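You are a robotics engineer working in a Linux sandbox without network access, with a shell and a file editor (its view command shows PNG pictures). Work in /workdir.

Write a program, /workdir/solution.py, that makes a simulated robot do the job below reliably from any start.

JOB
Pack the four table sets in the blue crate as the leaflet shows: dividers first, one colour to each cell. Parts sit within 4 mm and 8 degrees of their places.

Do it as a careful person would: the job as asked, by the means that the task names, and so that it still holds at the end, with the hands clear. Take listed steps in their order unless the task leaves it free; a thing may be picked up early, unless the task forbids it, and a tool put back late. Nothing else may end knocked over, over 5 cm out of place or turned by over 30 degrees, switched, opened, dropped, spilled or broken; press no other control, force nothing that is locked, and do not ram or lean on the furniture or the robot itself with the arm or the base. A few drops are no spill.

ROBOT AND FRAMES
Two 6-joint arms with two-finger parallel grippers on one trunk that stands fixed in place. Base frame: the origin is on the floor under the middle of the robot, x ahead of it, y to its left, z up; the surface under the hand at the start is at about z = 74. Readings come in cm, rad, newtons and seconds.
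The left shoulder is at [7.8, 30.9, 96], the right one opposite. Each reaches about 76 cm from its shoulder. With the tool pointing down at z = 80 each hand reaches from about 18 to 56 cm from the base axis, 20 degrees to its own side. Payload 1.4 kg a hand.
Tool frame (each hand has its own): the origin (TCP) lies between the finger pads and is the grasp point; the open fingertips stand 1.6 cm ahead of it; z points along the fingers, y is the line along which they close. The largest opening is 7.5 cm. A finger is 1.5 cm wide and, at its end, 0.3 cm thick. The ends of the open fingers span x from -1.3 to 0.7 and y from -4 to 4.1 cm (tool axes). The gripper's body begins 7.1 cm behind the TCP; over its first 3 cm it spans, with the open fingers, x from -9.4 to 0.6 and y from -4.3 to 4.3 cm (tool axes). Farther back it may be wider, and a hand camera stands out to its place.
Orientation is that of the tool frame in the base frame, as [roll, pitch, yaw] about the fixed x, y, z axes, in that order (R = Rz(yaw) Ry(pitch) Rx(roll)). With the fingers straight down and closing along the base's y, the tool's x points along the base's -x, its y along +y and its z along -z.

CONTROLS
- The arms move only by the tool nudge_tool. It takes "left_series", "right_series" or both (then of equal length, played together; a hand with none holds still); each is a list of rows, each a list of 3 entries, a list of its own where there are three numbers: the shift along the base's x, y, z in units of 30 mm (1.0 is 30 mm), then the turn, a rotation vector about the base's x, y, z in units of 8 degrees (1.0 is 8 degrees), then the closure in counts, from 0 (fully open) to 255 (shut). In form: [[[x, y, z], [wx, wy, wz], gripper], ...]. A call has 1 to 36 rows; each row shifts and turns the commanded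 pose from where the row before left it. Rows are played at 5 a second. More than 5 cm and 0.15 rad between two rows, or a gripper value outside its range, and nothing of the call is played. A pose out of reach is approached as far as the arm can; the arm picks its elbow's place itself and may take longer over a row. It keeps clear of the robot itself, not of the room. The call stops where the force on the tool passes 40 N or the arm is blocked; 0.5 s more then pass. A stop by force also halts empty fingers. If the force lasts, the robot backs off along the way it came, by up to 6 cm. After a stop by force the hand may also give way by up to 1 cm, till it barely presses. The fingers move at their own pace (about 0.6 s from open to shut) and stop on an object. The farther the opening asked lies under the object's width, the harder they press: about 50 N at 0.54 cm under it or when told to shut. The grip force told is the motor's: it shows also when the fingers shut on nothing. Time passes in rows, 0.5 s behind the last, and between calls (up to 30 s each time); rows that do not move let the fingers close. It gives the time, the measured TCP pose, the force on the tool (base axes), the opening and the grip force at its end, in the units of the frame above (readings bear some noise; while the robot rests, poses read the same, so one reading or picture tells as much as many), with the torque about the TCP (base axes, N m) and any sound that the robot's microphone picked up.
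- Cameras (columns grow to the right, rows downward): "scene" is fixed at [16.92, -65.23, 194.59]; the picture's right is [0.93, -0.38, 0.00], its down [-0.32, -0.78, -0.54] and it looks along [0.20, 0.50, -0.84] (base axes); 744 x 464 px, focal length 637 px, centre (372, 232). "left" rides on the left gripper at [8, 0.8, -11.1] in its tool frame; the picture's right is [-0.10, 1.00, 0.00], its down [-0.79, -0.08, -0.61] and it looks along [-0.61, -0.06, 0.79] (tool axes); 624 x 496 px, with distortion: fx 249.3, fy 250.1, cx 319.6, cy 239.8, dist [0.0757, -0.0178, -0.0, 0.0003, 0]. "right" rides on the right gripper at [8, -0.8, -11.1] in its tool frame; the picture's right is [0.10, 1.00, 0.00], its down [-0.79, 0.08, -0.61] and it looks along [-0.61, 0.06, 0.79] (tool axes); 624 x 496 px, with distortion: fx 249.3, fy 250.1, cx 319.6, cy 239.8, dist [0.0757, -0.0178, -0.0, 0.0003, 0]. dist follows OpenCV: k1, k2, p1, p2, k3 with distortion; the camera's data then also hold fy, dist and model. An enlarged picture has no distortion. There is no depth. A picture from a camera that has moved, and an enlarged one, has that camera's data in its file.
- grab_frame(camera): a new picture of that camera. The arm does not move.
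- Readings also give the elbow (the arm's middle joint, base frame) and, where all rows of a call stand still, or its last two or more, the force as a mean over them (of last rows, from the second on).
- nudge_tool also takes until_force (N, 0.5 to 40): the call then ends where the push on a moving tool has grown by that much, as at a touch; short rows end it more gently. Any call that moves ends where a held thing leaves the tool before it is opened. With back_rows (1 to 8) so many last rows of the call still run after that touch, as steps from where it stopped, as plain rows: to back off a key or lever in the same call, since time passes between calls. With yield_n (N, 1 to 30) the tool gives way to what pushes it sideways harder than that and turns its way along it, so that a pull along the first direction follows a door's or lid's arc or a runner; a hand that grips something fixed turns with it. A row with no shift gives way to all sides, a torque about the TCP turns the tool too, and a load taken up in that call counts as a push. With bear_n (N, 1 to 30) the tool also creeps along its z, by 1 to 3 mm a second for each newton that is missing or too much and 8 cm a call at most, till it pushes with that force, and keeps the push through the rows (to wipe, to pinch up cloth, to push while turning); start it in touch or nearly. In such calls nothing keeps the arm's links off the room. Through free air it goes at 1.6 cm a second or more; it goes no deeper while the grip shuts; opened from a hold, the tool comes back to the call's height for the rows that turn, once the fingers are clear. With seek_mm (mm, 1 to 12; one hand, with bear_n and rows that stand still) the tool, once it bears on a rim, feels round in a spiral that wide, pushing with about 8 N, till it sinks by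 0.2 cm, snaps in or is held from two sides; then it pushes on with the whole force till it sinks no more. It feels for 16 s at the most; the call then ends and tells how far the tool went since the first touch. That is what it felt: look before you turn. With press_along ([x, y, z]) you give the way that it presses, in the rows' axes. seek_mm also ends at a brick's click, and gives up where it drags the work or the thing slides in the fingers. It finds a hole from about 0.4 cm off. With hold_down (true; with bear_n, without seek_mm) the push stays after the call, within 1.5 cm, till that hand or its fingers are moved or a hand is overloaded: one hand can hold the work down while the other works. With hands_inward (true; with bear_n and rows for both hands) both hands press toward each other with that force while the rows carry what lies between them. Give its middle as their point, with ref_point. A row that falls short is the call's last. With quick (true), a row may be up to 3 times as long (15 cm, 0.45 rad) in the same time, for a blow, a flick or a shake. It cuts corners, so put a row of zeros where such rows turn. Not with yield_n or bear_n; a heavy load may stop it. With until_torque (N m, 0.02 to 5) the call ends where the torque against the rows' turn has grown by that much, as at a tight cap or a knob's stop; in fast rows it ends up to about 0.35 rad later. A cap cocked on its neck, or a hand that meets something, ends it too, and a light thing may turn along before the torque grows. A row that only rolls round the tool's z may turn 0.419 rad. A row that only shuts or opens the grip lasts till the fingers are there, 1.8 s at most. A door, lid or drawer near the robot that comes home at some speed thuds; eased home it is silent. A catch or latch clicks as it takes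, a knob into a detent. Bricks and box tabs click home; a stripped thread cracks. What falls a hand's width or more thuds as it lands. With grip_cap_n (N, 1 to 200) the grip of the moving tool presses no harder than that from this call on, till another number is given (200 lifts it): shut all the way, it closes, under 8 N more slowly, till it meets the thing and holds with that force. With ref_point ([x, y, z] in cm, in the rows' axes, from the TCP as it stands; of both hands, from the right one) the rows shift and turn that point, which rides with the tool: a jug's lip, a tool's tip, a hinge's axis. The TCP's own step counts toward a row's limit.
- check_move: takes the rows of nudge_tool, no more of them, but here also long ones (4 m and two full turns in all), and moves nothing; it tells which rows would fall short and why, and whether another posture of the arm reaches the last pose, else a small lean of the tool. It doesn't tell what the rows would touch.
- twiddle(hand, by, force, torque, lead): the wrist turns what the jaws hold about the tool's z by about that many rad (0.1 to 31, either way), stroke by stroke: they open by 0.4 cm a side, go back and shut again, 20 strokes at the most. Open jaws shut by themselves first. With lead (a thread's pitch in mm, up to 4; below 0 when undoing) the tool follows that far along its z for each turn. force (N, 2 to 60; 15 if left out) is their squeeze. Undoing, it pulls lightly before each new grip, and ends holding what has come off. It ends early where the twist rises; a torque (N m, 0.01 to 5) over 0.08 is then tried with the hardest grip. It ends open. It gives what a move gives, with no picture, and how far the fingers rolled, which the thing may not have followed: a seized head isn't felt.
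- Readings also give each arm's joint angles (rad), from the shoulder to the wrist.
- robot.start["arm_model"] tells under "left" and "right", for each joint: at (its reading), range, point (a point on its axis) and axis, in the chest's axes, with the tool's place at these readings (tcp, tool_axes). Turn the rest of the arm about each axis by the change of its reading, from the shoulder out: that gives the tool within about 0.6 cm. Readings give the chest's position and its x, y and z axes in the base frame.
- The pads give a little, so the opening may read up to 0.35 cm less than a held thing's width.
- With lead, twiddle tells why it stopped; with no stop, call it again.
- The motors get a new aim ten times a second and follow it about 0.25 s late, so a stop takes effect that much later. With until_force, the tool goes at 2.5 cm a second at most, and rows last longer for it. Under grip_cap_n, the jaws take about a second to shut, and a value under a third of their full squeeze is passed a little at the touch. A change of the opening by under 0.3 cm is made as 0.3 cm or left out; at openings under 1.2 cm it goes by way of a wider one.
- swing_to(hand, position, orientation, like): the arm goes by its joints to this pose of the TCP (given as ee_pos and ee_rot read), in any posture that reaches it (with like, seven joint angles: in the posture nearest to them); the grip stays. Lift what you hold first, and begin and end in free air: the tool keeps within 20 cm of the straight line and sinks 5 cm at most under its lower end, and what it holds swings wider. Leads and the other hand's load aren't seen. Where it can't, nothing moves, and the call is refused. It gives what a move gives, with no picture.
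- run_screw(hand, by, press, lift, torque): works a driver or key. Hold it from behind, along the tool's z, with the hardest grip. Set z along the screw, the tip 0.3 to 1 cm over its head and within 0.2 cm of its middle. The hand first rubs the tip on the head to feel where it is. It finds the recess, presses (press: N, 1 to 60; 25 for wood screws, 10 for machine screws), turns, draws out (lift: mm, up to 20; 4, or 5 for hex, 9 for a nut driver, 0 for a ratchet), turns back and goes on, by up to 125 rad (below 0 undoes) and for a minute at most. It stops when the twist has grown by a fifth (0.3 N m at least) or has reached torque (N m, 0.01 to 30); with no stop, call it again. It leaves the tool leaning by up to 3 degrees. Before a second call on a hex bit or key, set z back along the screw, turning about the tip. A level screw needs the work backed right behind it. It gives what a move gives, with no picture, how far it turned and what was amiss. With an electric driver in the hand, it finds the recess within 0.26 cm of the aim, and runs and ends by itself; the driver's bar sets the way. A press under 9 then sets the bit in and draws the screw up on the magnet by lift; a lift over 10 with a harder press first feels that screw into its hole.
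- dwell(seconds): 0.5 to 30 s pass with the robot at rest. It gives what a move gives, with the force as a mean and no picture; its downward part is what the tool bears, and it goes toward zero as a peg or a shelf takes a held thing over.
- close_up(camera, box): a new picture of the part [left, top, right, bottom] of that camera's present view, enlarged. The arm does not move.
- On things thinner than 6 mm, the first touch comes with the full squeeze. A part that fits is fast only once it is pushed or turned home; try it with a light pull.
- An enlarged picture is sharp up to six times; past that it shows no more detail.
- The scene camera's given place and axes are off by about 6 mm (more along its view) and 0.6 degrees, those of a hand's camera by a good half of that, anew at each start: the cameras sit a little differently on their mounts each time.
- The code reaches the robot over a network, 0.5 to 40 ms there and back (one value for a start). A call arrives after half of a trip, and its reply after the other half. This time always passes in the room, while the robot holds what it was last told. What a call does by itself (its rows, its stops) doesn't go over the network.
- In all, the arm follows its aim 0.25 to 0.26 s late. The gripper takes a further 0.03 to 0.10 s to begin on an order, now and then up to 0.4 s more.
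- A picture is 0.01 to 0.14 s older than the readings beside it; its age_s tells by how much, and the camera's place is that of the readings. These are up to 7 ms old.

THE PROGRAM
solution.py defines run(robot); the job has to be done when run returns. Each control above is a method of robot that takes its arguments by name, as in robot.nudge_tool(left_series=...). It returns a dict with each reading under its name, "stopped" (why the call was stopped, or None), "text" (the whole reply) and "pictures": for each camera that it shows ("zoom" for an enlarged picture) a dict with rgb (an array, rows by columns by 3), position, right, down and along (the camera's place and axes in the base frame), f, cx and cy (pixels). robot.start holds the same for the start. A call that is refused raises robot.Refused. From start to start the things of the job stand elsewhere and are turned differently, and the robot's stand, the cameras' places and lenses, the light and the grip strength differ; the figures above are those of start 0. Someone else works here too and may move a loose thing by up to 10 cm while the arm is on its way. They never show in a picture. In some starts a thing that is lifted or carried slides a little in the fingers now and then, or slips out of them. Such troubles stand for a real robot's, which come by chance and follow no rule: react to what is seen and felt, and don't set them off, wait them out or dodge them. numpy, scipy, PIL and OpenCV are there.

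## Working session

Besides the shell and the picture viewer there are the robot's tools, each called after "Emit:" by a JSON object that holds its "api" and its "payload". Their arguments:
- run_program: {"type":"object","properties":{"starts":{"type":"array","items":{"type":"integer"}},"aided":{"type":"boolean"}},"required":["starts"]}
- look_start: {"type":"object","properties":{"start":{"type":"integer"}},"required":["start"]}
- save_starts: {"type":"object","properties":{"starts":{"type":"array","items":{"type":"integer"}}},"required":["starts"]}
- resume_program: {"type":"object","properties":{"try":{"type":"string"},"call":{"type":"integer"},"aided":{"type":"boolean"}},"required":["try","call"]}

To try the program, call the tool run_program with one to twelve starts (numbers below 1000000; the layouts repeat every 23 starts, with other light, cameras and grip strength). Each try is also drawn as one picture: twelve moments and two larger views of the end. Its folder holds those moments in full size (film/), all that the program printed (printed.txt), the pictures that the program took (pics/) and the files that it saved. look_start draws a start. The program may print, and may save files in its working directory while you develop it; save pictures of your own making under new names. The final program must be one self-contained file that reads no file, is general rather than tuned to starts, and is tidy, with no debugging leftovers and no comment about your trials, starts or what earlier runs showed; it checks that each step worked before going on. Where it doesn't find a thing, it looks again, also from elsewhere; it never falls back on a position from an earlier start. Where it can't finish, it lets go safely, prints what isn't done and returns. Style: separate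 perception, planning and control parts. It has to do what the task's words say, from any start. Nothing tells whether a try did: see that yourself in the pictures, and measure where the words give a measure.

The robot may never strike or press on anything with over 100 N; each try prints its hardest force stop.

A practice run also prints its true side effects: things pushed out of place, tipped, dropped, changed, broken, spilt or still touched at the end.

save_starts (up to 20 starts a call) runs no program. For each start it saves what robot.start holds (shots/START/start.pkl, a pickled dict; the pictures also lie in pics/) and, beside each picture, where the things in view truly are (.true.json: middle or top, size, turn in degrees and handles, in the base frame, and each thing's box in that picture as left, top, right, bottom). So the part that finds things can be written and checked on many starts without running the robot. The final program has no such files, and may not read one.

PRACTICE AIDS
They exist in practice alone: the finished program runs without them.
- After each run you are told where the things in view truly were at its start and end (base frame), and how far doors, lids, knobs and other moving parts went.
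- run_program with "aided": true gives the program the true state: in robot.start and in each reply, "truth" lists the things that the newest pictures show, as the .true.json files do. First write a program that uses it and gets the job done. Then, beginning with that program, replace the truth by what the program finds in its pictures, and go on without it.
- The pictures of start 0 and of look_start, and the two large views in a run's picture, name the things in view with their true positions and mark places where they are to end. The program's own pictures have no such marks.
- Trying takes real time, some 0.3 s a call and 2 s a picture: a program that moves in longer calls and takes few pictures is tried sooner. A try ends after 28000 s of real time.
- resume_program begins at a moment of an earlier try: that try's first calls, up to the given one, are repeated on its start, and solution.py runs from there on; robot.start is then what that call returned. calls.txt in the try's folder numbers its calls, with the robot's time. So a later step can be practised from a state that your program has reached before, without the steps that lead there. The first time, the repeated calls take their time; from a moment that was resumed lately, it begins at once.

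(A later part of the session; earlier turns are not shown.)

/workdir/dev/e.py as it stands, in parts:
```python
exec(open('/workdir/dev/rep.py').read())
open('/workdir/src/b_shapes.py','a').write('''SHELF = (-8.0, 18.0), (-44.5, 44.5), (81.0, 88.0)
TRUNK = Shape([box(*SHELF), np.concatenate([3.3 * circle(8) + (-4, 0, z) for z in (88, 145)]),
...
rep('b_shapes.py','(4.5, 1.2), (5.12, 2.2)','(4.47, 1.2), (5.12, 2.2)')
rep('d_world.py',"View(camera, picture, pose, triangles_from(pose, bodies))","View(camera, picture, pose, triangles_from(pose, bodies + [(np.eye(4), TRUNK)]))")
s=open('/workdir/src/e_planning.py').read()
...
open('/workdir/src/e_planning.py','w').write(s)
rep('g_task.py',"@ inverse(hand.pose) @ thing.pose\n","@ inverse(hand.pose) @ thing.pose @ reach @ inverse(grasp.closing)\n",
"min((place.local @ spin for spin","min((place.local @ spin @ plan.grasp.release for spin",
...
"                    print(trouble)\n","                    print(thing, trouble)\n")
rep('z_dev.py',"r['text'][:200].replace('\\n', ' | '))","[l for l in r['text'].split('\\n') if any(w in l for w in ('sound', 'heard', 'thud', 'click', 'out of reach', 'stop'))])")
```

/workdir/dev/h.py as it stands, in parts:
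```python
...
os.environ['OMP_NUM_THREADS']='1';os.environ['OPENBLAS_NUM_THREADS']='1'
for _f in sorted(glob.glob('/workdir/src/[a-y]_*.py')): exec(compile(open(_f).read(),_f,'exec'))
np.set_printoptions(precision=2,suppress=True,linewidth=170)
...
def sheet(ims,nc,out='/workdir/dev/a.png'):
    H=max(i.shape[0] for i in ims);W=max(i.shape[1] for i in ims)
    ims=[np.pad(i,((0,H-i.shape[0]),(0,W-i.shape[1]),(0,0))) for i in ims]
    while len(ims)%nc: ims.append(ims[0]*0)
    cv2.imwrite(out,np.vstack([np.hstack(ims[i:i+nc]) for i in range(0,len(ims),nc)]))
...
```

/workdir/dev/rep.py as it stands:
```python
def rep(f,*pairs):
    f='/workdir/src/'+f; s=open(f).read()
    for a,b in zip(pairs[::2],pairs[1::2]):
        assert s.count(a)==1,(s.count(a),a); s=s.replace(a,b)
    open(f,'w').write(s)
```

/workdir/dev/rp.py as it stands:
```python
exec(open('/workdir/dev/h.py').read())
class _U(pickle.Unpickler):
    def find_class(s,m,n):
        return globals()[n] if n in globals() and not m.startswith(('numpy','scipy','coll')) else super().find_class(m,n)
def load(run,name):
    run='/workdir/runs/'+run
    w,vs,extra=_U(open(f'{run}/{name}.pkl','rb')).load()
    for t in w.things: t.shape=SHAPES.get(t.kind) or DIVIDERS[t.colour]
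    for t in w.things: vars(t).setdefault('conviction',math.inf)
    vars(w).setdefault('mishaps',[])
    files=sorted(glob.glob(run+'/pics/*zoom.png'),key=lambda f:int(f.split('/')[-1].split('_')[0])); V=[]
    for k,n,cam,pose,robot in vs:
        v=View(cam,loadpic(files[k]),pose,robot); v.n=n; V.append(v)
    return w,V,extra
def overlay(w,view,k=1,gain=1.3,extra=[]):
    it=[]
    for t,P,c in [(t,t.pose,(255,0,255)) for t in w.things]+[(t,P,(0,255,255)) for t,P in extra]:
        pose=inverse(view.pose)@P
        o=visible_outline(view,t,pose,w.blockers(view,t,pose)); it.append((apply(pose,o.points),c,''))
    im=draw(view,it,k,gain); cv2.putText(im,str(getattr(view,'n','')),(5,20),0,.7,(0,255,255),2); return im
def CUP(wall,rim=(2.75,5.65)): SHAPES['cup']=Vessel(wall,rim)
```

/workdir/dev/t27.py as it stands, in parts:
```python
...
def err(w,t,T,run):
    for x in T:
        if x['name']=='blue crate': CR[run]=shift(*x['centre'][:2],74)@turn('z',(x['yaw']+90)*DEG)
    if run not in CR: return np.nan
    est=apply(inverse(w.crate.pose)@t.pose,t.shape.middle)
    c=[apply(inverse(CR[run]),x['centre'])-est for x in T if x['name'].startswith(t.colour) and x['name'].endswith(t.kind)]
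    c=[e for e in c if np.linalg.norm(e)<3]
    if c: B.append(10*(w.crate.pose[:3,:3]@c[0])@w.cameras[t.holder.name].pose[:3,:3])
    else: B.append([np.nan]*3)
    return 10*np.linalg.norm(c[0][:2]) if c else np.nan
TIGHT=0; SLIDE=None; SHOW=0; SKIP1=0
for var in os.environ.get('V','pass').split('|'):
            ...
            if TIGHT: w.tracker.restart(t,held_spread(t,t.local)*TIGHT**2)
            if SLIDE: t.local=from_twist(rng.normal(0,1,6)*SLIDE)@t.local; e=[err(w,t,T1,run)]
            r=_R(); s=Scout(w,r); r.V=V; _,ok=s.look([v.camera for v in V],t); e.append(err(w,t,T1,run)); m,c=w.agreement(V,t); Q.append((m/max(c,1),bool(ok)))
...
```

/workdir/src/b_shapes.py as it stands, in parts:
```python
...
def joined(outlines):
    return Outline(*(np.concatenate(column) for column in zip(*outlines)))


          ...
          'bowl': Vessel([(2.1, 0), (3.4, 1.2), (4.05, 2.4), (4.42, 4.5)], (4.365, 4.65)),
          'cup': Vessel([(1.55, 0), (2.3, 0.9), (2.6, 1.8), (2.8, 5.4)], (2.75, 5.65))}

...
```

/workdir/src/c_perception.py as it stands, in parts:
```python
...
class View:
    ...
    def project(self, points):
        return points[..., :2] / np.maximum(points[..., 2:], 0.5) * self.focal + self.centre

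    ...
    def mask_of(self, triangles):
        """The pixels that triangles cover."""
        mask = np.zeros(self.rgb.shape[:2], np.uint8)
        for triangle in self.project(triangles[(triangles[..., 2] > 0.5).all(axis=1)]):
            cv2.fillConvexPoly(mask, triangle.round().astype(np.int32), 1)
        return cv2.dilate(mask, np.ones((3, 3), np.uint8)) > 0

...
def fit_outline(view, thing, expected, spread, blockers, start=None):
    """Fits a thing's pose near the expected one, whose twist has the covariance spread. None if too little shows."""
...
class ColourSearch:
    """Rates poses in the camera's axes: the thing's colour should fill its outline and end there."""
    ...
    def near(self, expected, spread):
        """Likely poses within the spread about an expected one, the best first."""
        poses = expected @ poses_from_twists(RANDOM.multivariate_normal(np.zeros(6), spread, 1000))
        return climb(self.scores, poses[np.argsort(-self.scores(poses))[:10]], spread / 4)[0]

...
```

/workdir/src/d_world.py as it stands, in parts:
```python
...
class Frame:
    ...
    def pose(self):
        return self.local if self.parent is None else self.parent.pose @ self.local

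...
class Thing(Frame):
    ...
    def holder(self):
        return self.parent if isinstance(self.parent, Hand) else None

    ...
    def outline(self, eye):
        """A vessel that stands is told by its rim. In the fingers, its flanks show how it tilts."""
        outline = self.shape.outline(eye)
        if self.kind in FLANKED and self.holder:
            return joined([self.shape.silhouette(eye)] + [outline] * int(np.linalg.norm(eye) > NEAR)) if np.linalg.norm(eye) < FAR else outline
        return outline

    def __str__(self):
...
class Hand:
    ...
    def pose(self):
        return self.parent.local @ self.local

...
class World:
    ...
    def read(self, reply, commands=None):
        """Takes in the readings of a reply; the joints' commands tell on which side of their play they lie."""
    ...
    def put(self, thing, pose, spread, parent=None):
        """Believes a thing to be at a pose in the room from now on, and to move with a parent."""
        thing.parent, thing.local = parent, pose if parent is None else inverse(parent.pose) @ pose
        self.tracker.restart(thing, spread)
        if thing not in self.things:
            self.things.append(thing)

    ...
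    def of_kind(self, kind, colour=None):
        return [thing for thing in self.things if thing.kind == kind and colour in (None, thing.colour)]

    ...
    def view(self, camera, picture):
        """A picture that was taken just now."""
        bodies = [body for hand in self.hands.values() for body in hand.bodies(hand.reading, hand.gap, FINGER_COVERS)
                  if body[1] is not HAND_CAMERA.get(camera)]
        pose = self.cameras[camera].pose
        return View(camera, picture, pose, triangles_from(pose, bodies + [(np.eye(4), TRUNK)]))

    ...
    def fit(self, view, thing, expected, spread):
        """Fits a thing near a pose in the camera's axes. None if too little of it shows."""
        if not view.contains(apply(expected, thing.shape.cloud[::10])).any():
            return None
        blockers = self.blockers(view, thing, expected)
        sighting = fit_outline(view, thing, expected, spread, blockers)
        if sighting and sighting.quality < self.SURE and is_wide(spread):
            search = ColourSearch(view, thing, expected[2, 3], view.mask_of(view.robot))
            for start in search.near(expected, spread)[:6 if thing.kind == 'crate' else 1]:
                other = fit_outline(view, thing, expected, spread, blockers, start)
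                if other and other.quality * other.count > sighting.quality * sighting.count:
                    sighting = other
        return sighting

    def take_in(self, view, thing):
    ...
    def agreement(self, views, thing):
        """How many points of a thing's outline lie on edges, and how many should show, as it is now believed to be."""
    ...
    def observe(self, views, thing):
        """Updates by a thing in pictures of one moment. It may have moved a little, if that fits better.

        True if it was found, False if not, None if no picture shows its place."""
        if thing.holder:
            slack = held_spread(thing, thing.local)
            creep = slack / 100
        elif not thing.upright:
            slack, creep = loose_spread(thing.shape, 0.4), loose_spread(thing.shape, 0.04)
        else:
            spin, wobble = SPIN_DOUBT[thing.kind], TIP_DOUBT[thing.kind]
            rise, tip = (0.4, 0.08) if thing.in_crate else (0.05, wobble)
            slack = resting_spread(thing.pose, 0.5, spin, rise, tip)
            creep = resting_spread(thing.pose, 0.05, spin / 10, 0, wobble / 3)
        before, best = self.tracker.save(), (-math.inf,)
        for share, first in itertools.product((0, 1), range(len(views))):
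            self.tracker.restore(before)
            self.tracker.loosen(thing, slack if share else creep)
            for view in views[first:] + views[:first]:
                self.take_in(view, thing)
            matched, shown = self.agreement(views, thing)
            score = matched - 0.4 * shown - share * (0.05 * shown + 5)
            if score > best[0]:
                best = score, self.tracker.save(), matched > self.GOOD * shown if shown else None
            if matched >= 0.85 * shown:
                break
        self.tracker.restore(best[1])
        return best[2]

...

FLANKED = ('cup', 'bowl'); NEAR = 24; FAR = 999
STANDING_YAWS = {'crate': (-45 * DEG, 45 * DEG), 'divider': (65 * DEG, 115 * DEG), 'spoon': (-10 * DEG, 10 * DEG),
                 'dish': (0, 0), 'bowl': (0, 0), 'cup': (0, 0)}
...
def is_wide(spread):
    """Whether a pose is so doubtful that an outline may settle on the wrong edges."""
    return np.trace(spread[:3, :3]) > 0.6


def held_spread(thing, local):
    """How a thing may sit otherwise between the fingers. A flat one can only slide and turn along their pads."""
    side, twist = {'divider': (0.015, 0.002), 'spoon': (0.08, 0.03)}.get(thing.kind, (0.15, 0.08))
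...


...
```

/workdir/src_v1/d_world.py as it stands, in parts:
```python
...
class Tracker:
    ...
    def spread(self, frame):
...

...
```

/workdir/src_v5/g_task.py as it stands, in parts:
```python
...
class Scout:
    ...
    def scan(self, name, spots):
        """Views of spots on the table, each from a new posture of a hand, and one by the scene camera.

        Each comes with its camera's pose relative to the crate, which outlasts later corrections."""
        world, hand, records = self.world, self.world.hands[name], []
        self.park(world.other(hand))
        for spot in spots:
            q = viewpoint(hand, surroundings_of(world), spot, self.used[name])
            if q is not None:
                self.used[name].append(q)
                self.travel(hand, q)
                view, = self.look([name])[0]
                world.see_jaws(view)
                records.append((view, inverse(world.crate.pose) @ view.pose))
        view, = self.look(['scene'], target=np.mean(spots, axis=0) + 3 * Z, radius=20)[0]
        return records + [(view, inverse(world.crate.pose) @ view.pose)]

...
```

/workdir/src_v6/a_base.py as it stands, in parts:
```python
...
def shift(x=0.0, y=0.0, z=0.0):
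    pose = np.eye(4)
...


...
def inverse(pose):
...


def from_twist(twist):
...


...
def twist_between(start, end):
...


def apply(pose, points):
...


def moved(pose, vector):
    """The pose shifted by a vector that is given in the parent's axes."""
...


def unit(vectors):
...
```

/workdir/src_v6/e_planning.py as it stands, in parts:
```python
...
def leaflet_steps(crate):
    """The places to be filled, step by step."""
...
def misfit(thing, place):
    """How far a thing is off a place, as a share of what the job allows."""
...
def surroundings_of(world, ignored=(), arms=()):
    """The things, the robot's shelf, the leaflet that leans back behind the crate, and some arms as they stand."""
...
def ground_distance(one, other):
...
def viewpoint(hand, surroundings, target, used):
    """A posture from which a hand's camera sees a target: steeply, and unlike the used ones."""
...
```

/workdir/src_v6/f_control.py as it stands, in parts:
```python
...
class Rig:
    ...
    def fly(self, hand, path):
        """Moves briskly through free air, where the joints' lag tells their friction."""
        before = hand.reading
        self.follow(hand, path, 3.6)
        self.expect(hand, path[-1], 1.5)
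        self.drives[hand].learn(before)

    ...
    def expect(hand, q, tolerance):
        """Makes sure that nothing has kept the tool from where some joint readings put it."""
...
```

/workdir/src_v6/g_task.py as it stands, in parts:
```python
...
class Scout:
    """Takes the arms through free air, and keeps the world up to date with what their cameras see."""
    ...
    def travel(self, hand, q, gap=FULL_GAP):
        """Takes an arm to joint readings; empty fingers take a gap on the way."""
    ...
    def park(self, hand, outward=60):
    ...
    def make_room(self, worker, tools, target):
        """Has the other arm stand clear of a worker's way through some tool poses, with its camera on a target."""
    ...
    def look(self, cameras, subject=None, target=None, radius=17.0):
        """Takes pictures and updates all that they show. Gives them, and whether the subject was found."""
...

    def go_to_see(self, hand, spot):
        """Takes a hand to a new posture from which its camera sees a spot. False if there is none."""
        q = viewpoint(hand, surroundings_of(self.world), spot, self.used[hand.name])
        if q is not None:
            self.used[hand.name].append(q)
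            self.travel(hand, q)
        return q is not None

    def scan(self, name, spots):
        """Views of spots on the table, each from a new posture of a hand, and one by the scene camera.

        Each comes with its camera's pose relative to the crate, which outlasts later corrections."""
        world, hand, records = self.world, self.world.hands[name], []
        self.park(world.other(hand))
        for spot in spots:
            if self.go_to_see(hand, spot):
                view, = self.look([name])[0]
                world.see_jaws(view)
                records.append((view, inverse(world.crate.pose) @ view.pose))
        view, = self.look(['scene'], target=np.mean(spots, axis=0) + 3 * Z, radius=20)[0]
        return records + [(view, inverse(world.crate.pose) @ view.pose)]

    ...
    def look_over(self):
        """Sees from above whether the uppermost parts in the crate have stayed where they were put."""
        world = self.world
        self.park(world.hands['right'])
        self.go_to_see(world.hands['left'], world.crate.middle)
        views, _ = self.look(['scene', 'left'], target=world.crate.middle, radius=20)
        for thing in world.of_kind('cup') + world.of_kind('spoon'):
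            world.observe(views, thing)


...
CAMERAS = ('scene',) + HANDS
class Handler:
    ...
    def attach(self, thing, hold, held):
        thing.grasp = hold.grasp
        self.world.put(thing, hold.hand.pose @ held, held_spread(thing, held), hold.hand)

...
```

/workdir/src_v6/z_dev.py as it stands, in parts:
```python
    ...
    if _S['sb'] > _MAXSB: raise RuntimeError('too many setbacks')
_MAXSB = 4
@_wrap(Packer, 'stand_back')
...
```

```bash
cd /workdir && cat > /tmp/e4.py <<'EOF'
exec(open('/workdir/dev/rep.py').read())
rep('b_shapes.py',"[(1.55, 0), (2.3, 0.9), (2.6, 1.8), (2.8, 5.4)]","[(1.54, 0), (2.58, 1.8), (2.78, 5.5)]")
rep('d_world.py',
'''        """A vessel that stands is told by its rim. In the fingers, its flanks show how it tilts."""
        outline = self.shape.outline(eye)
        if self.kind in FLANKED and self.holder:
            return joined([self.shape.silhouette(eye)] + [outline] * int(np.linalg.norm(eye) > NEAR)) if np.linalg.norm(eye) < FAR else outline
        return outline
''','''        """The edges by which it is told. The rim of a held cup lies in the hand's shadow, and is not enough."""
        outline = self.shape.outline(eye)
        return joined([outline, self.shape.silhouette(eye)]) if self.kind == 'cup' and self.holder else outline
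''',"FLANKED = ('cup', 'bowl'); NEAR = 24; FAR = 999\n","")
rep('g_task.py',
'''        thing.grasp = hold.grasp
        self.world.put(thing, hold.hand.pose @ held, held_spread(thing, held), hold.hand)''',
'''        """Believes a thing to be held. An upright cup, gripped across its rim, has hardly moved."""
        share = 0.16 if thing.kind == 'cup' and thing.upright else 1.0
        thing.grasp = hold.grasp
        self.world.put(thing, hold.hand.pose @ held, share * held_spread(thing, held), hold.hand)''')
rep('f_control.py','self.expect(hand, path[-1], 1.5)','self.expect(hand, path[-1], 2.2)')
EOF
python3 /tmp/e4.py; sh dev/lg.sh 024_start106 684 740 170; sh dev/lg.sh 024_start106 782 847 170 | grep -v move
```

```text
684 move r [-0.01 -0.09 6.56] miss [-1.1 -2.6 -3.1] F [0 0 -5] 0.9
684 TEXT DROPPING wspo12
685 grip 1.9 -> 1.91 0.1
687 grip 0 -> 0.86 52.6
687 SETBACK the held thing left the tool
688 PUT wspo12 [11.05 -11.05 0.4] cost 1.8 elbow 1.03
690 move r [13.32 34.42 1.95] miss [0.6 -19.6 -9.9] F [-10 -8 0] 0.86
690 SETBACK the right hand has met something
692 move r [-0.48 -0.31 6.3] miss [-27.2 -8.7 -66.5] F [-6 -2 -5] 0.86
692 PUT wspo12 [11.05 -11.05 0.4] cost 1.8 elbow 1.03
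693 move r [3.23 2.94 1.34] miss [4.8 2.8 -1.2] F [11 4 7] 0.86
695 look False l:33/37,7/46 r:56/57,43/66 | d [-5.6 -17.7 6 -7.3 3.9 2.5] te [3.6 8.9 -41.1] tilt 5/7 
696 move r [-0.27 0.81 -3.04] miss [-2.8 2.8 5.6] F [7 3 1] 0.86
699 L s:51/54,23/39 l:35/40,23/45 r:55/57,53/75 | d [-0.9 16.1 -2 7 0.3 0.9] te [2.7 4.3 -37.2] tilt 7/7 
700 move r [-0.52 -1.15 -1.01] miss [5.2 8.8 7.6] F [3 2 -1] 0.86
701 move r [-0.52 -0.92 -0.86] miss [5.4 7.5 8.5] F [0 0 -2] 0.86
702 move r [-0.54 -0.72 -0.77] miss [4.9 7.7 7.7] F [0 1 -1] 0.86
703 move r [-0.48 -0.8 -0.77] miss [4.6 7.2 7.7] F [-3 -2 -2] 0.86
704 move r [-0.42 -0.74 -0.69] miss [4.3 7.3 6.9] F [-3 -1 -2] 0.86
705 move r [-0.44 -0.69 -0.67] miss [4.7 6.4 7.2] F [1 1 -1] 0.86
706 move r [-0.45 -0.64 -0.65] miss [4.5 6.2 6.6] F [1 2 -2] 0.86
707 move r [-0.45 -0.62 -0.64] miss [4.5 6.1 6.3] F [2 2 -2] 0.86
708 move r [-0.19 -0.11 -1.67] miss [1.5 2.1 13.8] F [-7 -4 5] 0.86
709 move r [-0.19 -0.11 -1.6] miss [2.7 1.2 15.1] F [-6 -4 8] 0.86
710 move r [0.04 -0.47 -0.04] miss [5.4 7.2 8.6] F [-13 -6 -1] 0.86
713 L s:51/52,32/54 l:33/38,36/57 r:54/56,48/67 | d [-0.9 0.6 -10 -0 0.6 -2.7] te [0.1 1.7 -27.5] tilt 3/3 
714 move r [-0.63 -0.84 -0.78] miss [6.7 8.1 8.4] F [8 5 2] 0.86
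715 move r [-0.63 -0.79 -0.75] miss [6.2 7.4 7.1] F [2 1 0] 0.86
716 move r [-0.62 -0.74 -0.72] miss [6.3 7.3 7] F [-4 -2 -2] 0.86
717 move r [-0.64 -0.73 -0.73] miss [6.3 7.3 7.4] F [-4 -1 -2] 0.86
718 move r [-0.63 -0.72 -0.72] miss [6.5 7 7.1] F [-2 0 0] 0.86
719 move r [-0.65 -0.7 -0.72] miss [6.5 6.8 7.2] F [-3 -1 -1] 0.86
720 move r [-0.64 -0.68 -0.7] miss [6.4 6.7 7] F [-2 -1 -1] 0.86
721 move r [-0.65 -0.67 -0.7] miss [6.3 6.6 7.1] F [-2 0 0] 0.86
722 move r [-0.14 -0.08 -1.37] miss [2.2 1.9 6.7] F [-5 -3 2] 0.86
723 move r [-0.07 -0.04 -0.66] miss [0.9 0.5 6.3] F [-6 -2 3] 0.86
724 move r [-0.65 -0.88 0.89] miss [5.2 8.7 5.7] F [-1 1 -5] 0.86
727 L s:52/52,27/52 l:36/39,32/57 r:56/58,51/67 | d [-0 0.4 0.2 0.3 -0 0.2] te [0.6 0.7 -28.1] tilt 3/2 
728 move r [-0.35 -0.85 -0.62] miss [3.3 7.9 5.6] F [-1 0 -4] 0.86
729 move r [-0.32 -0.79 -0.56] miss [3.4 7.6 5.7] F [1 1 -3] 0.86
730 move r [-0.33 -0.77 -0.56] miss [3.6 7.7 5.9] F [6 4 -1] 0.86
731 move r [-0.35 -0.75 -0.56] miss [3 7.7 5.3] F [-2 0 -3] 0.86
732 move r [-0.33 -0.71 -0.53] miss [3 7.3 5.3] F [-5 -3 -3] 0.86
733 move r [-0.32 -0.69 -0.51] miss [3.1 6.7 5.2] F [-4 -3 -3] 0.86
734 move r [-0.31 -0.66 -0.49] miss [3.1 6.4 5] F [-5 -3 -4] 0.86
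735 move r [-0.31 -0.64 -0.48] miss [3.3 5.7 6.6] F [-7 -4 -4] 0.86
736 move r [-0.19 -0.11 -2] miss [2.8 3.3 3.8] F [-10 -6 0] 0.86
737 move r [-0.07 -0.04 -0.62] miss [0.9 0.4 6.1] F [-8 -4 2] 0.86
738 move r [-0.57 -1.01 0.92] miss [4.7 8.4 4.1] F [15 9 0] 0.86
782 L l:38/41,21/43 r:58/59,47/71 | d [-0.4 -0.2 -0.4 -0.1 0.2 0.2] te [0.2 0.9 -25.4] tilt 3/4 
782 SETBACK the white spoon does not go into its pocket
784 PUT wspo12 [11.05 -11.05 0.4] cost 1.7 elbow 1.03
787 L l:35/39,30/53 r:58/60,53/68 | d [-0.2 -1.3 -0.4 -1 0 0.2] te [-1.7 -0 -24.6] tilt 2/1 
791 L s:56/56,27/46 l:38/40,30/54 r:59/61,52/74 | d [-0.2 -0.2 0.1 0.2 0.2 0] te [-0.1 0.1 -25.9] tilt 1/0 
804 look False l:42/43,12/39 r:60/62,46/69 | d [-1.2 -0.6 0.5 -0.3 0.6 -0.1] te [-2.8 -1.4 -25.1] tilt 3/2 
808 L s:52/54,26/44 l:40/41,22/48 r:59/62,41/66 | d [0.1 -4.5 -0.3 -2.7 -0 -0.2] te [-1.6 -0.2 -25.4] tilt 3/2 
821 L l:42/43,16/46 r:60/62,46/67 | d [-0.6 -0.2 -0.1 -0.2 0.4 0] te [-2.4 -1.2 -24.3] tilt 3/2 
825 L s:53/54,30/48 l:40/41,24/48 r:59/61,50/73 | d [0.4 -2.9 0.2 -1.6 -0.2 -0.2] te [-1 0.6 -25.1] tilt 3/1 
835 L s:54/56,29/48 l:42/42,26/49 r:58/61,51/75 | d [0.2 -0.7 0.5 -0.2 -0 0] te [-0.2 -0.2 -25.2] tilt 2/0 
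843 L l:41/42,16/43 r:58/62,46/69 | d [-0.5 -0.2 0 -0.1 0.3 -0.1] te [-1.6 -1 -24.6] tilt 2/1 
844 grip 3.6 -> 3.55 0.0
847 L l:53/56,44/56 r:45/47,34/43 | d [0.2 -0.9 -0 -0.7 0 1.6] te [-0.1 0.2 0] tilt 1/1 
847 PLACED wspo12 [-0.5 -0.8 -0] tilt 0.7 misfit 0.22 te [-0.1 0.2 0] tilt 1/1
```

```bash
cd /workdir && python3 - <<'EOF'
exec(open('/workdir/dev/rep.py').read())
rep('../dev/t27.py',"np.linalg.norm(c[0][:2])","np.linalg.norm(c[0])","np.linalg.norm(e)<3]","np.linalg.norm(e)<5]",
"t.local=from_twist(rng.normal(0,1,6)*SLIDE)@t.local;","t.local=from_twist(rng.normal(0,1,6)*SLIDE)@shift(*DOWN*unit(t.holder.pose[2,:3]*(1,0,1)))@t.local;","TIGHT=0;","DOWN=0; TIGHT=0;")
rep('d_world.py',"itertools.product((0, 1), range(len(views)))","itertools.product(SHARES, range(len(views)))","slack if share else creep","share * slack if share else creep","share * (0.05 * shown + 5)","share ** 0.25 * (0.05 * shown + 5)","STANDING_YAWS = {","SHARES = (0, 1)\nSTANDING_YAWS = {")
EOF
R="021_start54 022_start56 022_start66 023_start47 023_start62 023_start96 024_start123"; (V="pass|SLIDE=(.2,0,.1,0,.08,0);DOWN=1.2|DOWN=2.2" python3 dev/t27.py spoon $R > /tmp/o1 2>&1 &  V="SHARES=(0,1,9)|SLIDE=(.2,0,.1,0,.08,0);DOWN=1.2|DOWN=2.2" python3 dev/t27.py spoon $R > /tmp/o2 2>&1; wait); cat /tmp/o1 /tmp/o2 | sed 's/bias.*//'
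```

```text
pass | n 30 rms [4.91 3.85 3.81] max [20.39 18.64 19.41] q,ok [0.94 1.  ]
    231111121911211211111112211122 
SLIDE=(.2,0,.1,0,.08,0);DOWN=1.2 | n 30 rms [13.33  7.42  6.53] max [31.64 19.98 18.88] q,ok [0.92 1.  ]
    931111219921111911111819111122 
DOWN=2.2 | n 30 rms [22.65 15.13 13.23] max [39.41 30.94 30.25] q,ok [0.85 1.  ]
    939211929921091919981919151199 
SHARES=(0,1,9) | n 30 rms [4.91 4.9  4.87] max [20.39 24.42 25.17] q,ok [0.94 1.  ]
    231111121911311211121112211124 
SLIDE=(.2,0,.1,0,.08,0);DOWN=1.2 | n 30 rms [13.33  7.84  6.24] max [31.64 22.68 18.12] q,ok [0.91 1.  ]
    936111929921211911111119111124 
DOWN=2.2 | n 30 rms [22.65 13.63 11.91] max [39.41 27.26 27.57] q,ok [0.88 1.  ]
    919101919911331919121911012196 
```

```bash
cd /workdir && python3 - <<'EOF'
exec(open('/workdir/dev/rep.py').read())
rep('d_world.py',"itertools.product(SHARES, range(len(views)))","itertools.product((0, 1), range(len(views)))","share * slack if share else creep","slack if share else creep","share ** 0.25 * (0.05 * shown + 5)","share * (0.05 * shown + 5)","SHARES = (0, 1)\n","PEN = 0.1\n",
'''        sighting = fit_outline(view, thing, expected, spread, blockers)
        if sighting and sighting.quality < self.SURE and is_wide(spread):
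            search = ColourSearch(view, thing, expected[2, 3], view.mask_of(view.robot))
            for start in search.near(expected, spread)[:6 if thing.kind == 'crate' else 1]:
                other = fit_outline(view, thing, expected, spread, blockers, start)
                if other and other.quality * other.count > sighting.quality * sighting.count:
                    sighting = other
        return sighting
''','''        sighting, starts = fit_outline(view, thing, expected, spread, blockers), []
        if sighting is None:
            return None
        if sighting.quality < self.SURE and is_wide(spread):
            search = ColourSearch(view, thing, expected[2, 3], view.mask_of(view.robot))
            starts += list(search.near(expected, spread)[:6 if thing.kind == 'crate' else 1])
        if thing.kind == 'spoon' and thing.holder and spread[2, 2] > 0.05:
            # Along its handle, a spoon that has slid down looks much the same.
            starts += [expected @ shift(z=-slide) for slide in (0.6, 1.2, 1.8)]
        others = [fit_outline(view, thing, expected, spread, blockers, start) for start in starts]
        return max([sighting, *filter(None, others)], key=lambda fit: (fit.quality - QQ) * fit.count - PEN * fit.surprise)
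''',"PEN = 0.1\n","PEN = 0.1; QQ = 0.4\n")
EOF
R="021_start54 022_start56 022_start66 023_start47 023_start62 023_start96 024_start123"; (V="pass|SLIDE=(.2,0,.1,0,.08,0);DOWN=1.2|DOWN=2.2" python3 dev/t27.py spoon $R > /tmp/o1 2>&1 &  V="PEN=.2;QQ=.6|SLIDE=(.2,0,.1,0,.08,0);DOWN=1.2|DOWN=2.2" python3 dev/t27.py spoon $R > /tmp/o2 2>&1; wait); cat /tmp/o1 /tmp/o2 | sed 's/bias.*//'; grep -A8 "PUT [gw]spo" runs/022_start66/log.txt | grep look | head -3 | cut -c1-220
```

```text
pass | n 30 rms [4.91 2.65 2.18] max [20.39 11.    9.05] q,ok [0.94 1.  ]
    331111111911311211111112211122 
SLIDE=(.2,0,.1,0,.08,0);DOWN=1.2 | n 30 rms [13.33  4.46  1.45] max [31.64 21.9   2.72] q,ok [0.94 1.  ]
    331201221111111211121112211122 
DOWN=2.2 | n 30 rms [22.65  6.95  4.6 ] max [39.41 24.2  23.94] q,ok [0.93 1.  ]
    323111221911011211111111212121 
PEN=.2;QQ=.6 | n 30 rms [4.91 4.33 4.2 ] max [20.39 21.88 21.77] q,ok [0.95 1.  ]
    331111111911211211111112111122 
SLIDE=(.2,0,.1,0,.08,0);DOWN=1.2 | n 30 rms [13.33  3.26  2.7 ] max [31.64 15.14 12.75] q,ok [0.94 1.  ]
    331111221921011211111112111112 
DOWN=2.2 | n 30 rms [22.65  8.16  5.86] max [39.41 38.86 30.69] q,ok [0.93 1.  ]
    621111211911111221113111112121 
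 681  979.5 look True  l:86/96,30/30 r:103/110,61/67 | d [-11.9  -0.3   3.5  -0.4   5.1  -5.3]  
 685  982.3 look True  s:66/67,28/30 l:77/86,30/32 r:101/107,59/67 | d [0.4 0.  0.2 0.1 0.  1.2]  
 715 1036.2 look True  l:50/51,63/65 r:62/63,42/50 | d [ 0.5 -1.7 -1.3 -0.6  0.4 -0.5]  
```

```bash
cd /workdir && python3 - <<'EOF'
exec(open('/workdir/dev/rep.py').read())
rep('d_world.py',"PEN = 0.1; QQ = 0.4\n","","""        return max([sighting, *filter(None, others)], key=lambda fit: (fit.quality - QQ) * fit.count - PEN * fit.surprise)
""","""        return max([sighting, *filter(None, others)],
                   key=lambda fit: (fit.quality - 0.4) * fit.count - 0.1 * fit.surprise)
""")
EOF
grep -E "look.*true-est.*(-1[5-9]|-2[0-9]|[ [][12][0-9])\.[0-9 ]\] tilt" runs/022_start{56,66}/log.txt | cut -c1-200 | head -5; cat dev/t24.py
```

```text
# crate acquisition test with perturbed arm errors
exec(open('/workdir/dev/rp.py').read())
import copy
rng=np.random.default_rng(0)
cases=[]
cache='/workdir/dev/t24.pkl'
if not os.path.exists(cache):
    for run in sorted(glob.glob('/workdir/runs/02[0-3]*')):
        run=run.split('/')[-1]
        ws=sorted(glob.glob(f'/workdir/runs/{run}/w*.pkl')); 
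        W,_,_=load(run,ws[min(len(ws)-1,150)][-8:-4]); seen=Counter()
        for f in ws[:30]:
            w,V,_=load(run,f[-8:-4]); v=V[0]; c=v.camera
            if seen[c]>=2 or c=='scene': continue
            h=w.hands[c]; h.errors=W.hands[c].errors; h.parent.local=W.hands[c].parent.local; h.correct(); w.cameras[c].local=W.cameras[c].local
            w.crate.local=W.crate.local; v.pose=w.cameras[c].pose; w.things=[w.crate]
            s=w.fit(v,w.crate,inverse(v.pose)@w.crate.pose,spread_of(0.4,0.02))
            if s and s.quality>.85 and s.count>100: seen[c]+=1; cases.append((run,f[-8:-4],h.errors,w.cameras[c].local,w.crate.local,s.pose))
    pickle.dump(cases,open(cache,'wb'))
cases=pickle.load(open(cache,'rb'))
res=Counter(); t0=time.time()
for run,n,err,mount,cl,true in cases:
    w,V,_=load(run,n); v=V[0]; c=v.camera; h=w.hands[c]; line=''
    for mode in 'dddttt':
        w.things=[w.crate]
        w.tracker.restart(h,np.diag(Hand.DEVIATIONS.ravel()**2)); h.errors=err.copy(); h.errors[0]+=rng.normal(0,1,6)*(0.03,0.02,0.03,0.05,0.04,0.04); h.correct(); w.cameras[c].local=mount; v.pose=w.cameras[c].pose
        w.put(w.crate,cl,resting_spread(cl,0.7,0.02))
        ok=w.discover_crate(v) if mode=='d' else w.observe([v],w.crate)
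        got=inverse(w.cameras[c].pose)@w.crate.pose
        good=np.linalg.norm(twist_between(true,got)*[1,1,1,13,13,13])<0.8
        r='+' if ok and good else 'X' if ok else '-'; res[mode+r]+=1; line+=r
        if r=='X' and len(sys.argv)>1: print(run,n,mode,(twist_between(true,got)*[1,1,1,57,57,57]).round(1),'%d/%d'%w.agreement([v],w.crate))
    if line!='++++++' and len(sys.argv)==1: print(run,n,c,line,end=' | ')
print(); print(sorted(res.items()),time.time()-t0)
```

```bash
cd /workdir && sed -i 's/h.correct()/h.assume(h.errors)/' dev/t24.py; (timeout 550 python3 dev/t24.py 2>&1 | tail -1) & for r in 021_start54 022_start56 022_start66 023_start47; do python3 - $r <<'EOF'
import sys,re
for l in open('/workdir/runs/'+sys.argv[1]+'/log.txt'):
    m=re.search(r'true-est \[([^]]*)\]',l)
    if m and max(abs(float(x)) for x in m.group(1).split())>8: print(sys.argv[1],re.sub(' +',' ',l.strip())[:200])
EOF
done; wait
```

```text
022_start66 744 1078.2 look True l:0/0,44/49 | d [ 1.9 -2.7 -3.7 9.1 1.4 -0.1] true-est [-2.8 15.2 4.1] tilt 5/7
022_start66 747 1081.3 look True l:0/0,61/77 s:0/0,0/0 | d [-2.9 -0. 11.9 3.1 0.8 3.2] true-est [-1. 19.6 -7.2] tilt 5/10
022_start66 936 1358.6 look True l:52/61,56/58 r:0/0,0/0 | d [-0.1 -2.7 -5.4 8.8 0.8 0.5] true-est [-9.1 -8.2 6.2] tilt 2/9
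022_start66 936 1358.6 PLACED wspo10 [ 2. 1.8 -5.4] tilt 8.8 misfit 3.43 true-est [-9.1 -8.2 6.2] tilt 2/9
023_start47 328 521.3 look False l:0/0,1/66 | d [ 0. -0. 0. 0. 0. -0.] true-est [ 24.8 -16. -0.6] tilt 0/0
023_start47 331 521.3 look False s:26/26,2/38 l:0/0,1/66 r:166/174,3/72 | d [ 0.1 -0. 0. -0. 0. -0. ] true-est [ 24.8 -16.1 -0.8] tilt 0/0
[('d+', 59), ('d-', 72), ('dX', 7), ('t+', 124), ('t-', 2), ('tX', 12)] 41.01296901702881
```

```bash
cd /workdir && sed -i "s#glob.glob('/workdir/src/\[a-y\]_\*.py')#glob.glob('/workdir/'+os.environ.get('SRC','src')+'/[a-y]_*.py')#" dev/h.py; (SRC=src_v6 timeout 550 python3 dev/t24.py 2>&1 | tail -1) & timeout 500 python3 dev/t24.py v | tail -22; wait
```

```text
[('d+', 59), ('d-', 72), ('dX', 7), ('t+', 124), ('t-', 2), ('tX', 12)] 42.15650010108948
021_start54 w007 d [ 0.2 -0.9 -0.4  0.6 -1.   0.4] 138/149
021_start54 w029 d [ 1.1 -0.  -0.2 -0.5  3.3 -0.6] 134/153
022_start66 w062 t [ 0.1 -1.2  0.1  0.  -0.3 -0.1] 126/146
022_start66 w062 t [ 0.1 -1.   0.1  0.1 -0.2 -0. ] 125/145
022_start66 w062 t [ 0.1 -1.2  0.1  0.  -0.3 -0.1] 126/146
022_start73 w047 t [ 0.1 -1.   0.1  0.2 -0.1 -0.1] 138/146
022_start73 w047 t [ 0.1 -1.2  0.2  0.2 -0.1 -0.1] 138/146
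022_start73 w047 t [ 0.1 -1.2  0.2  0.1 -0.1 -0.1] 138/146
023_start106 w009 d [-1.5  0.3  0.8  1.3 -1.8  1. ] 158/172
023_start106 w009 d [ 0.9 -1.8 -1.   3.1 -2.3  1.7] 142/171
023_start106 w009 d [-1.5  0.4  0.8  1.3 -1.8  1. ] 158/172
023_start106 w031 t [-0.4 -1.2  0.7  1.1  0.7  1. ] 96/104
023_start47 w040 t [ 0.  -1.   0.1  0.1 -0.3 -0.1] 128/144
023_start96 w010 d [ 0.2  0.5 -0.6  0.  -3.2  0. ] 116/133
023_start96 w010 d [ 0.2  0.4 -0.5  0.  -2.8  0. ] 116/131
023_start96 w040 t [ 0.1 -1.5  0.2  0.1 -0.2 -0.1] 124/137
023_start96 w040 t [ 0.1 -1.4  0.2  0.1 -0.2 -0.1] 125/137
023_start96 w040 t [ 0.1 -1.4  0.2  0.1 -0.2 -0.1] 125/137
023_start96 w055 t [-1.1  2.  -0.3  0.5 -0.2 -0.9] 89/105

[('d+', 59), ('d-', 72), ('dX', 7), ('t+', 124), ('t-', 2), ('tX', 12)] 42.43146800994873
```

```bash
cd /workdir && cat > dev/t28.py <<'EOF'
# final look-over: spoons' offsets and crops
exec(open('/workdir/dev/rp.py').read())
class _R:
    def picture(s,cam,*a): return next(v for v in s.V if v.camera==cam)
ims=[]
for run in sys.argv[1:]:
    f=sorted(glob.glob(f'/workdir/runs/{run}/w*.pkl'))[-1]
    w,V,(_,T)=load(run,f[-8:-4]); r=_R(); r.V=V; s=Scout(w,r); s.look([v.camera for v in V])
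    P=leaflet_steps(w.crate)[-1]
    for t in w.of_kind('spoon'):
        p=min(P,key=lambda p:ground_distance(p,t)); a=twist_between(p.pose,t.pose)*[10,10,10,57,57,57]; m=misfit(t,p); w.observe(V,t)
        print(run,p.local[:2,3],a.round(1),'%.2f'%m,'->',(twist_between(p.pose,t.pose)*[10,10,10,57,57,57]).round(1),'%.2f'%misfit(t,p),['%d/%d'%w.agreement([v],t) for v in V])
        for v in V:
            u=(v.project(apply(inverse(v.pose),t.middle))*2.5).astype(int); im=np.pad(overlay(w,v,2.5),((300,300),(300,300),(0,0))); ims.append(im[u[1]+180:u[1]+420,u[0]+190:u[0]+410])
sheet(ims,8)
EOF
python3 dev/t28.py 024_start106 024_start123
```

```text
024_start106 [ 11.05 -11.05] [ 0.7 -0.2  0.3  0.1  0.8 -2.3] 0.42 -> [ 1.2 -0.2  0.3 -0.3  0.7 -2.5] 0.49 ['0/0', '50/62']
024_start106 [-11.05  11.05] [ 0.1  0.   0.1  0.2  0.5 -1. ] 0.17 -> [ 0.1  0.2  0.1  1.1  1.2 -1.6] 0.48 ['39/46', '0/0']
024_start106 [-11.05 -11.05] [ 0.5  0.3 -0.1  0.8 -0.1 -0.3] 0.19 -> [ 0.4  0.1 -0.1  0.7 -0.   0. ] 0.20 ['30/30', '60/63']
024_start106 [11.05 11.05] [ 0.3  0.4 -2.3  0.1  1.5  4.5] 0.80 -> [ 0.3  0.4 -2.3  0.1  1.5  4.5] 0.80 ['0/0', '0/0']
024_start123 [-11.05 -11.05] [ 0.4 -0.7  0.1 -0.3  0.9 -1.3] 0.36 -> [ 0.3 -0.6  0.2 -0.3  0.9 -1. ] 0.35 ['32/32', '54/63']
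024_start123 [ 11.05 -11.05] [ 0.3 -1.1  0.3 -0.3  0.1 -0.3] 0.24 -> [ 0.9 -0.5  0.3  0.2 -0.3 -0.2] 0.23 ['59/61', '56/62']
024_start123 [11.05 11.05] [ 1.1  0.6 -0.5  0.5  0.5 -2.4] 0.43 -> [ 1.4  1.  -0.5 -0.3  1.6 -2.4] 0.87 ['67/67', '0/0']
024_start123 [-11.05  11.05] [-0.7  0.   0.5  0.3  0.7  3. ] 0.39 -> [-0.4  0.4  0.5  0.5  0.6  2.6] 0.33 ['66/70', '36/41']
```

View /workdir/dev/a.png

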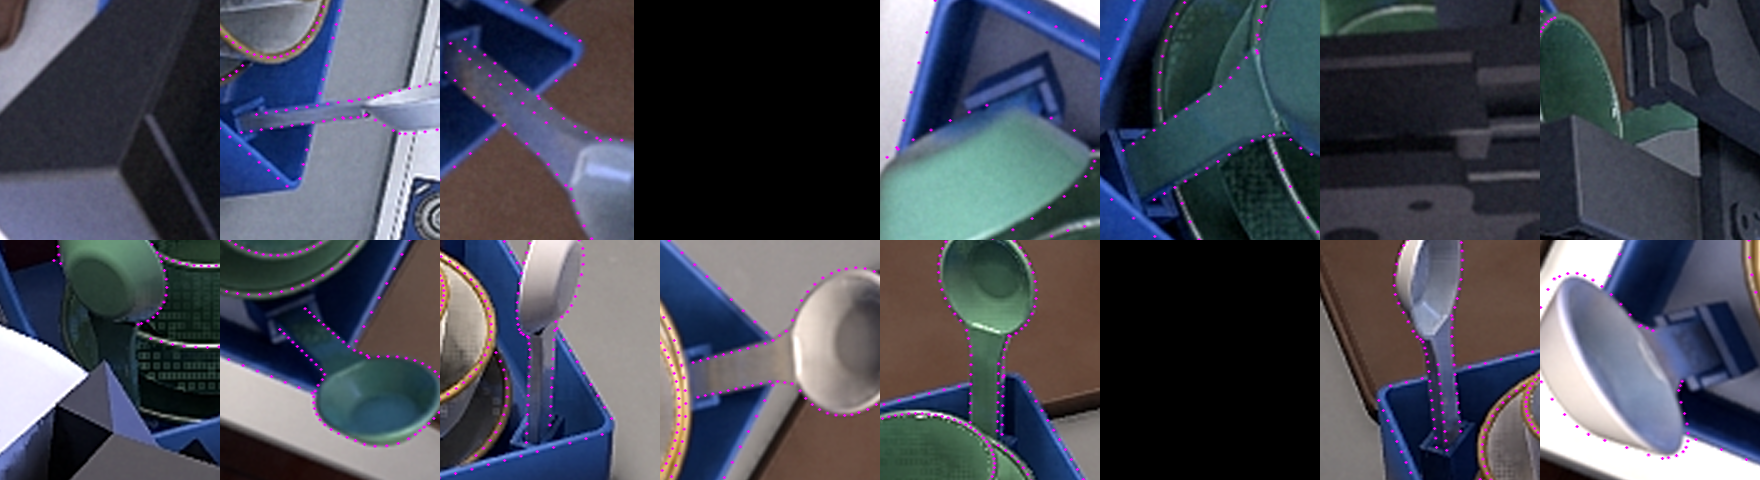

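```bash
cd /workdir && python3 - <<'EOF'
exec(open('/workdir/dev/rep.py').read())
rep('g_task.py',
'''        """Sees from above whether the uppermost parts in the crate have stayed where they were put."""
        world = self.world
        self.park(world.hands['right'])
        self.go_to_see(world.hands['left'], world.crate.middle)
        views, _ = self.look(['scene', 'left'], target=world.crate.middle, radius=20)
''','''        """Sees whether the uppermost parts in the crate have stayed where they were put."""
        world, target = self.world, self.world.crate.middle + 4 * Z
        for hand in world.hands.values():
            self.make_room(hand, [hand.pose], target)
        views, _ = self.look(CAMERAS, target=target, radius=20)
''',
'''    def go_to_see(self, hand, spot):
        """Takes a hand to a new posture from which its camera sees a spot. False if there is none."""
        q = viewpoint(hand, surroundings_of(self.world), spot, self.used[hand.name])
        if q is not None:
            self.used[hand.name].append(q)
            self.travel(hand, q)
        return q is not None

''','',
'''            if self.go_to_see(hand, spot):
''','''            q = viewpoint(hand, surroundings_of(world), spot, self.used[name])
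            if q is not None:
                self.used[name].append(q)
                self.travel(hand, q)
''')
rep('z_dev.py','_MAXSB = 4','_MAXSB = 7')
EOF
sh dev/build.sh
```

```text
2662 solution.py
```

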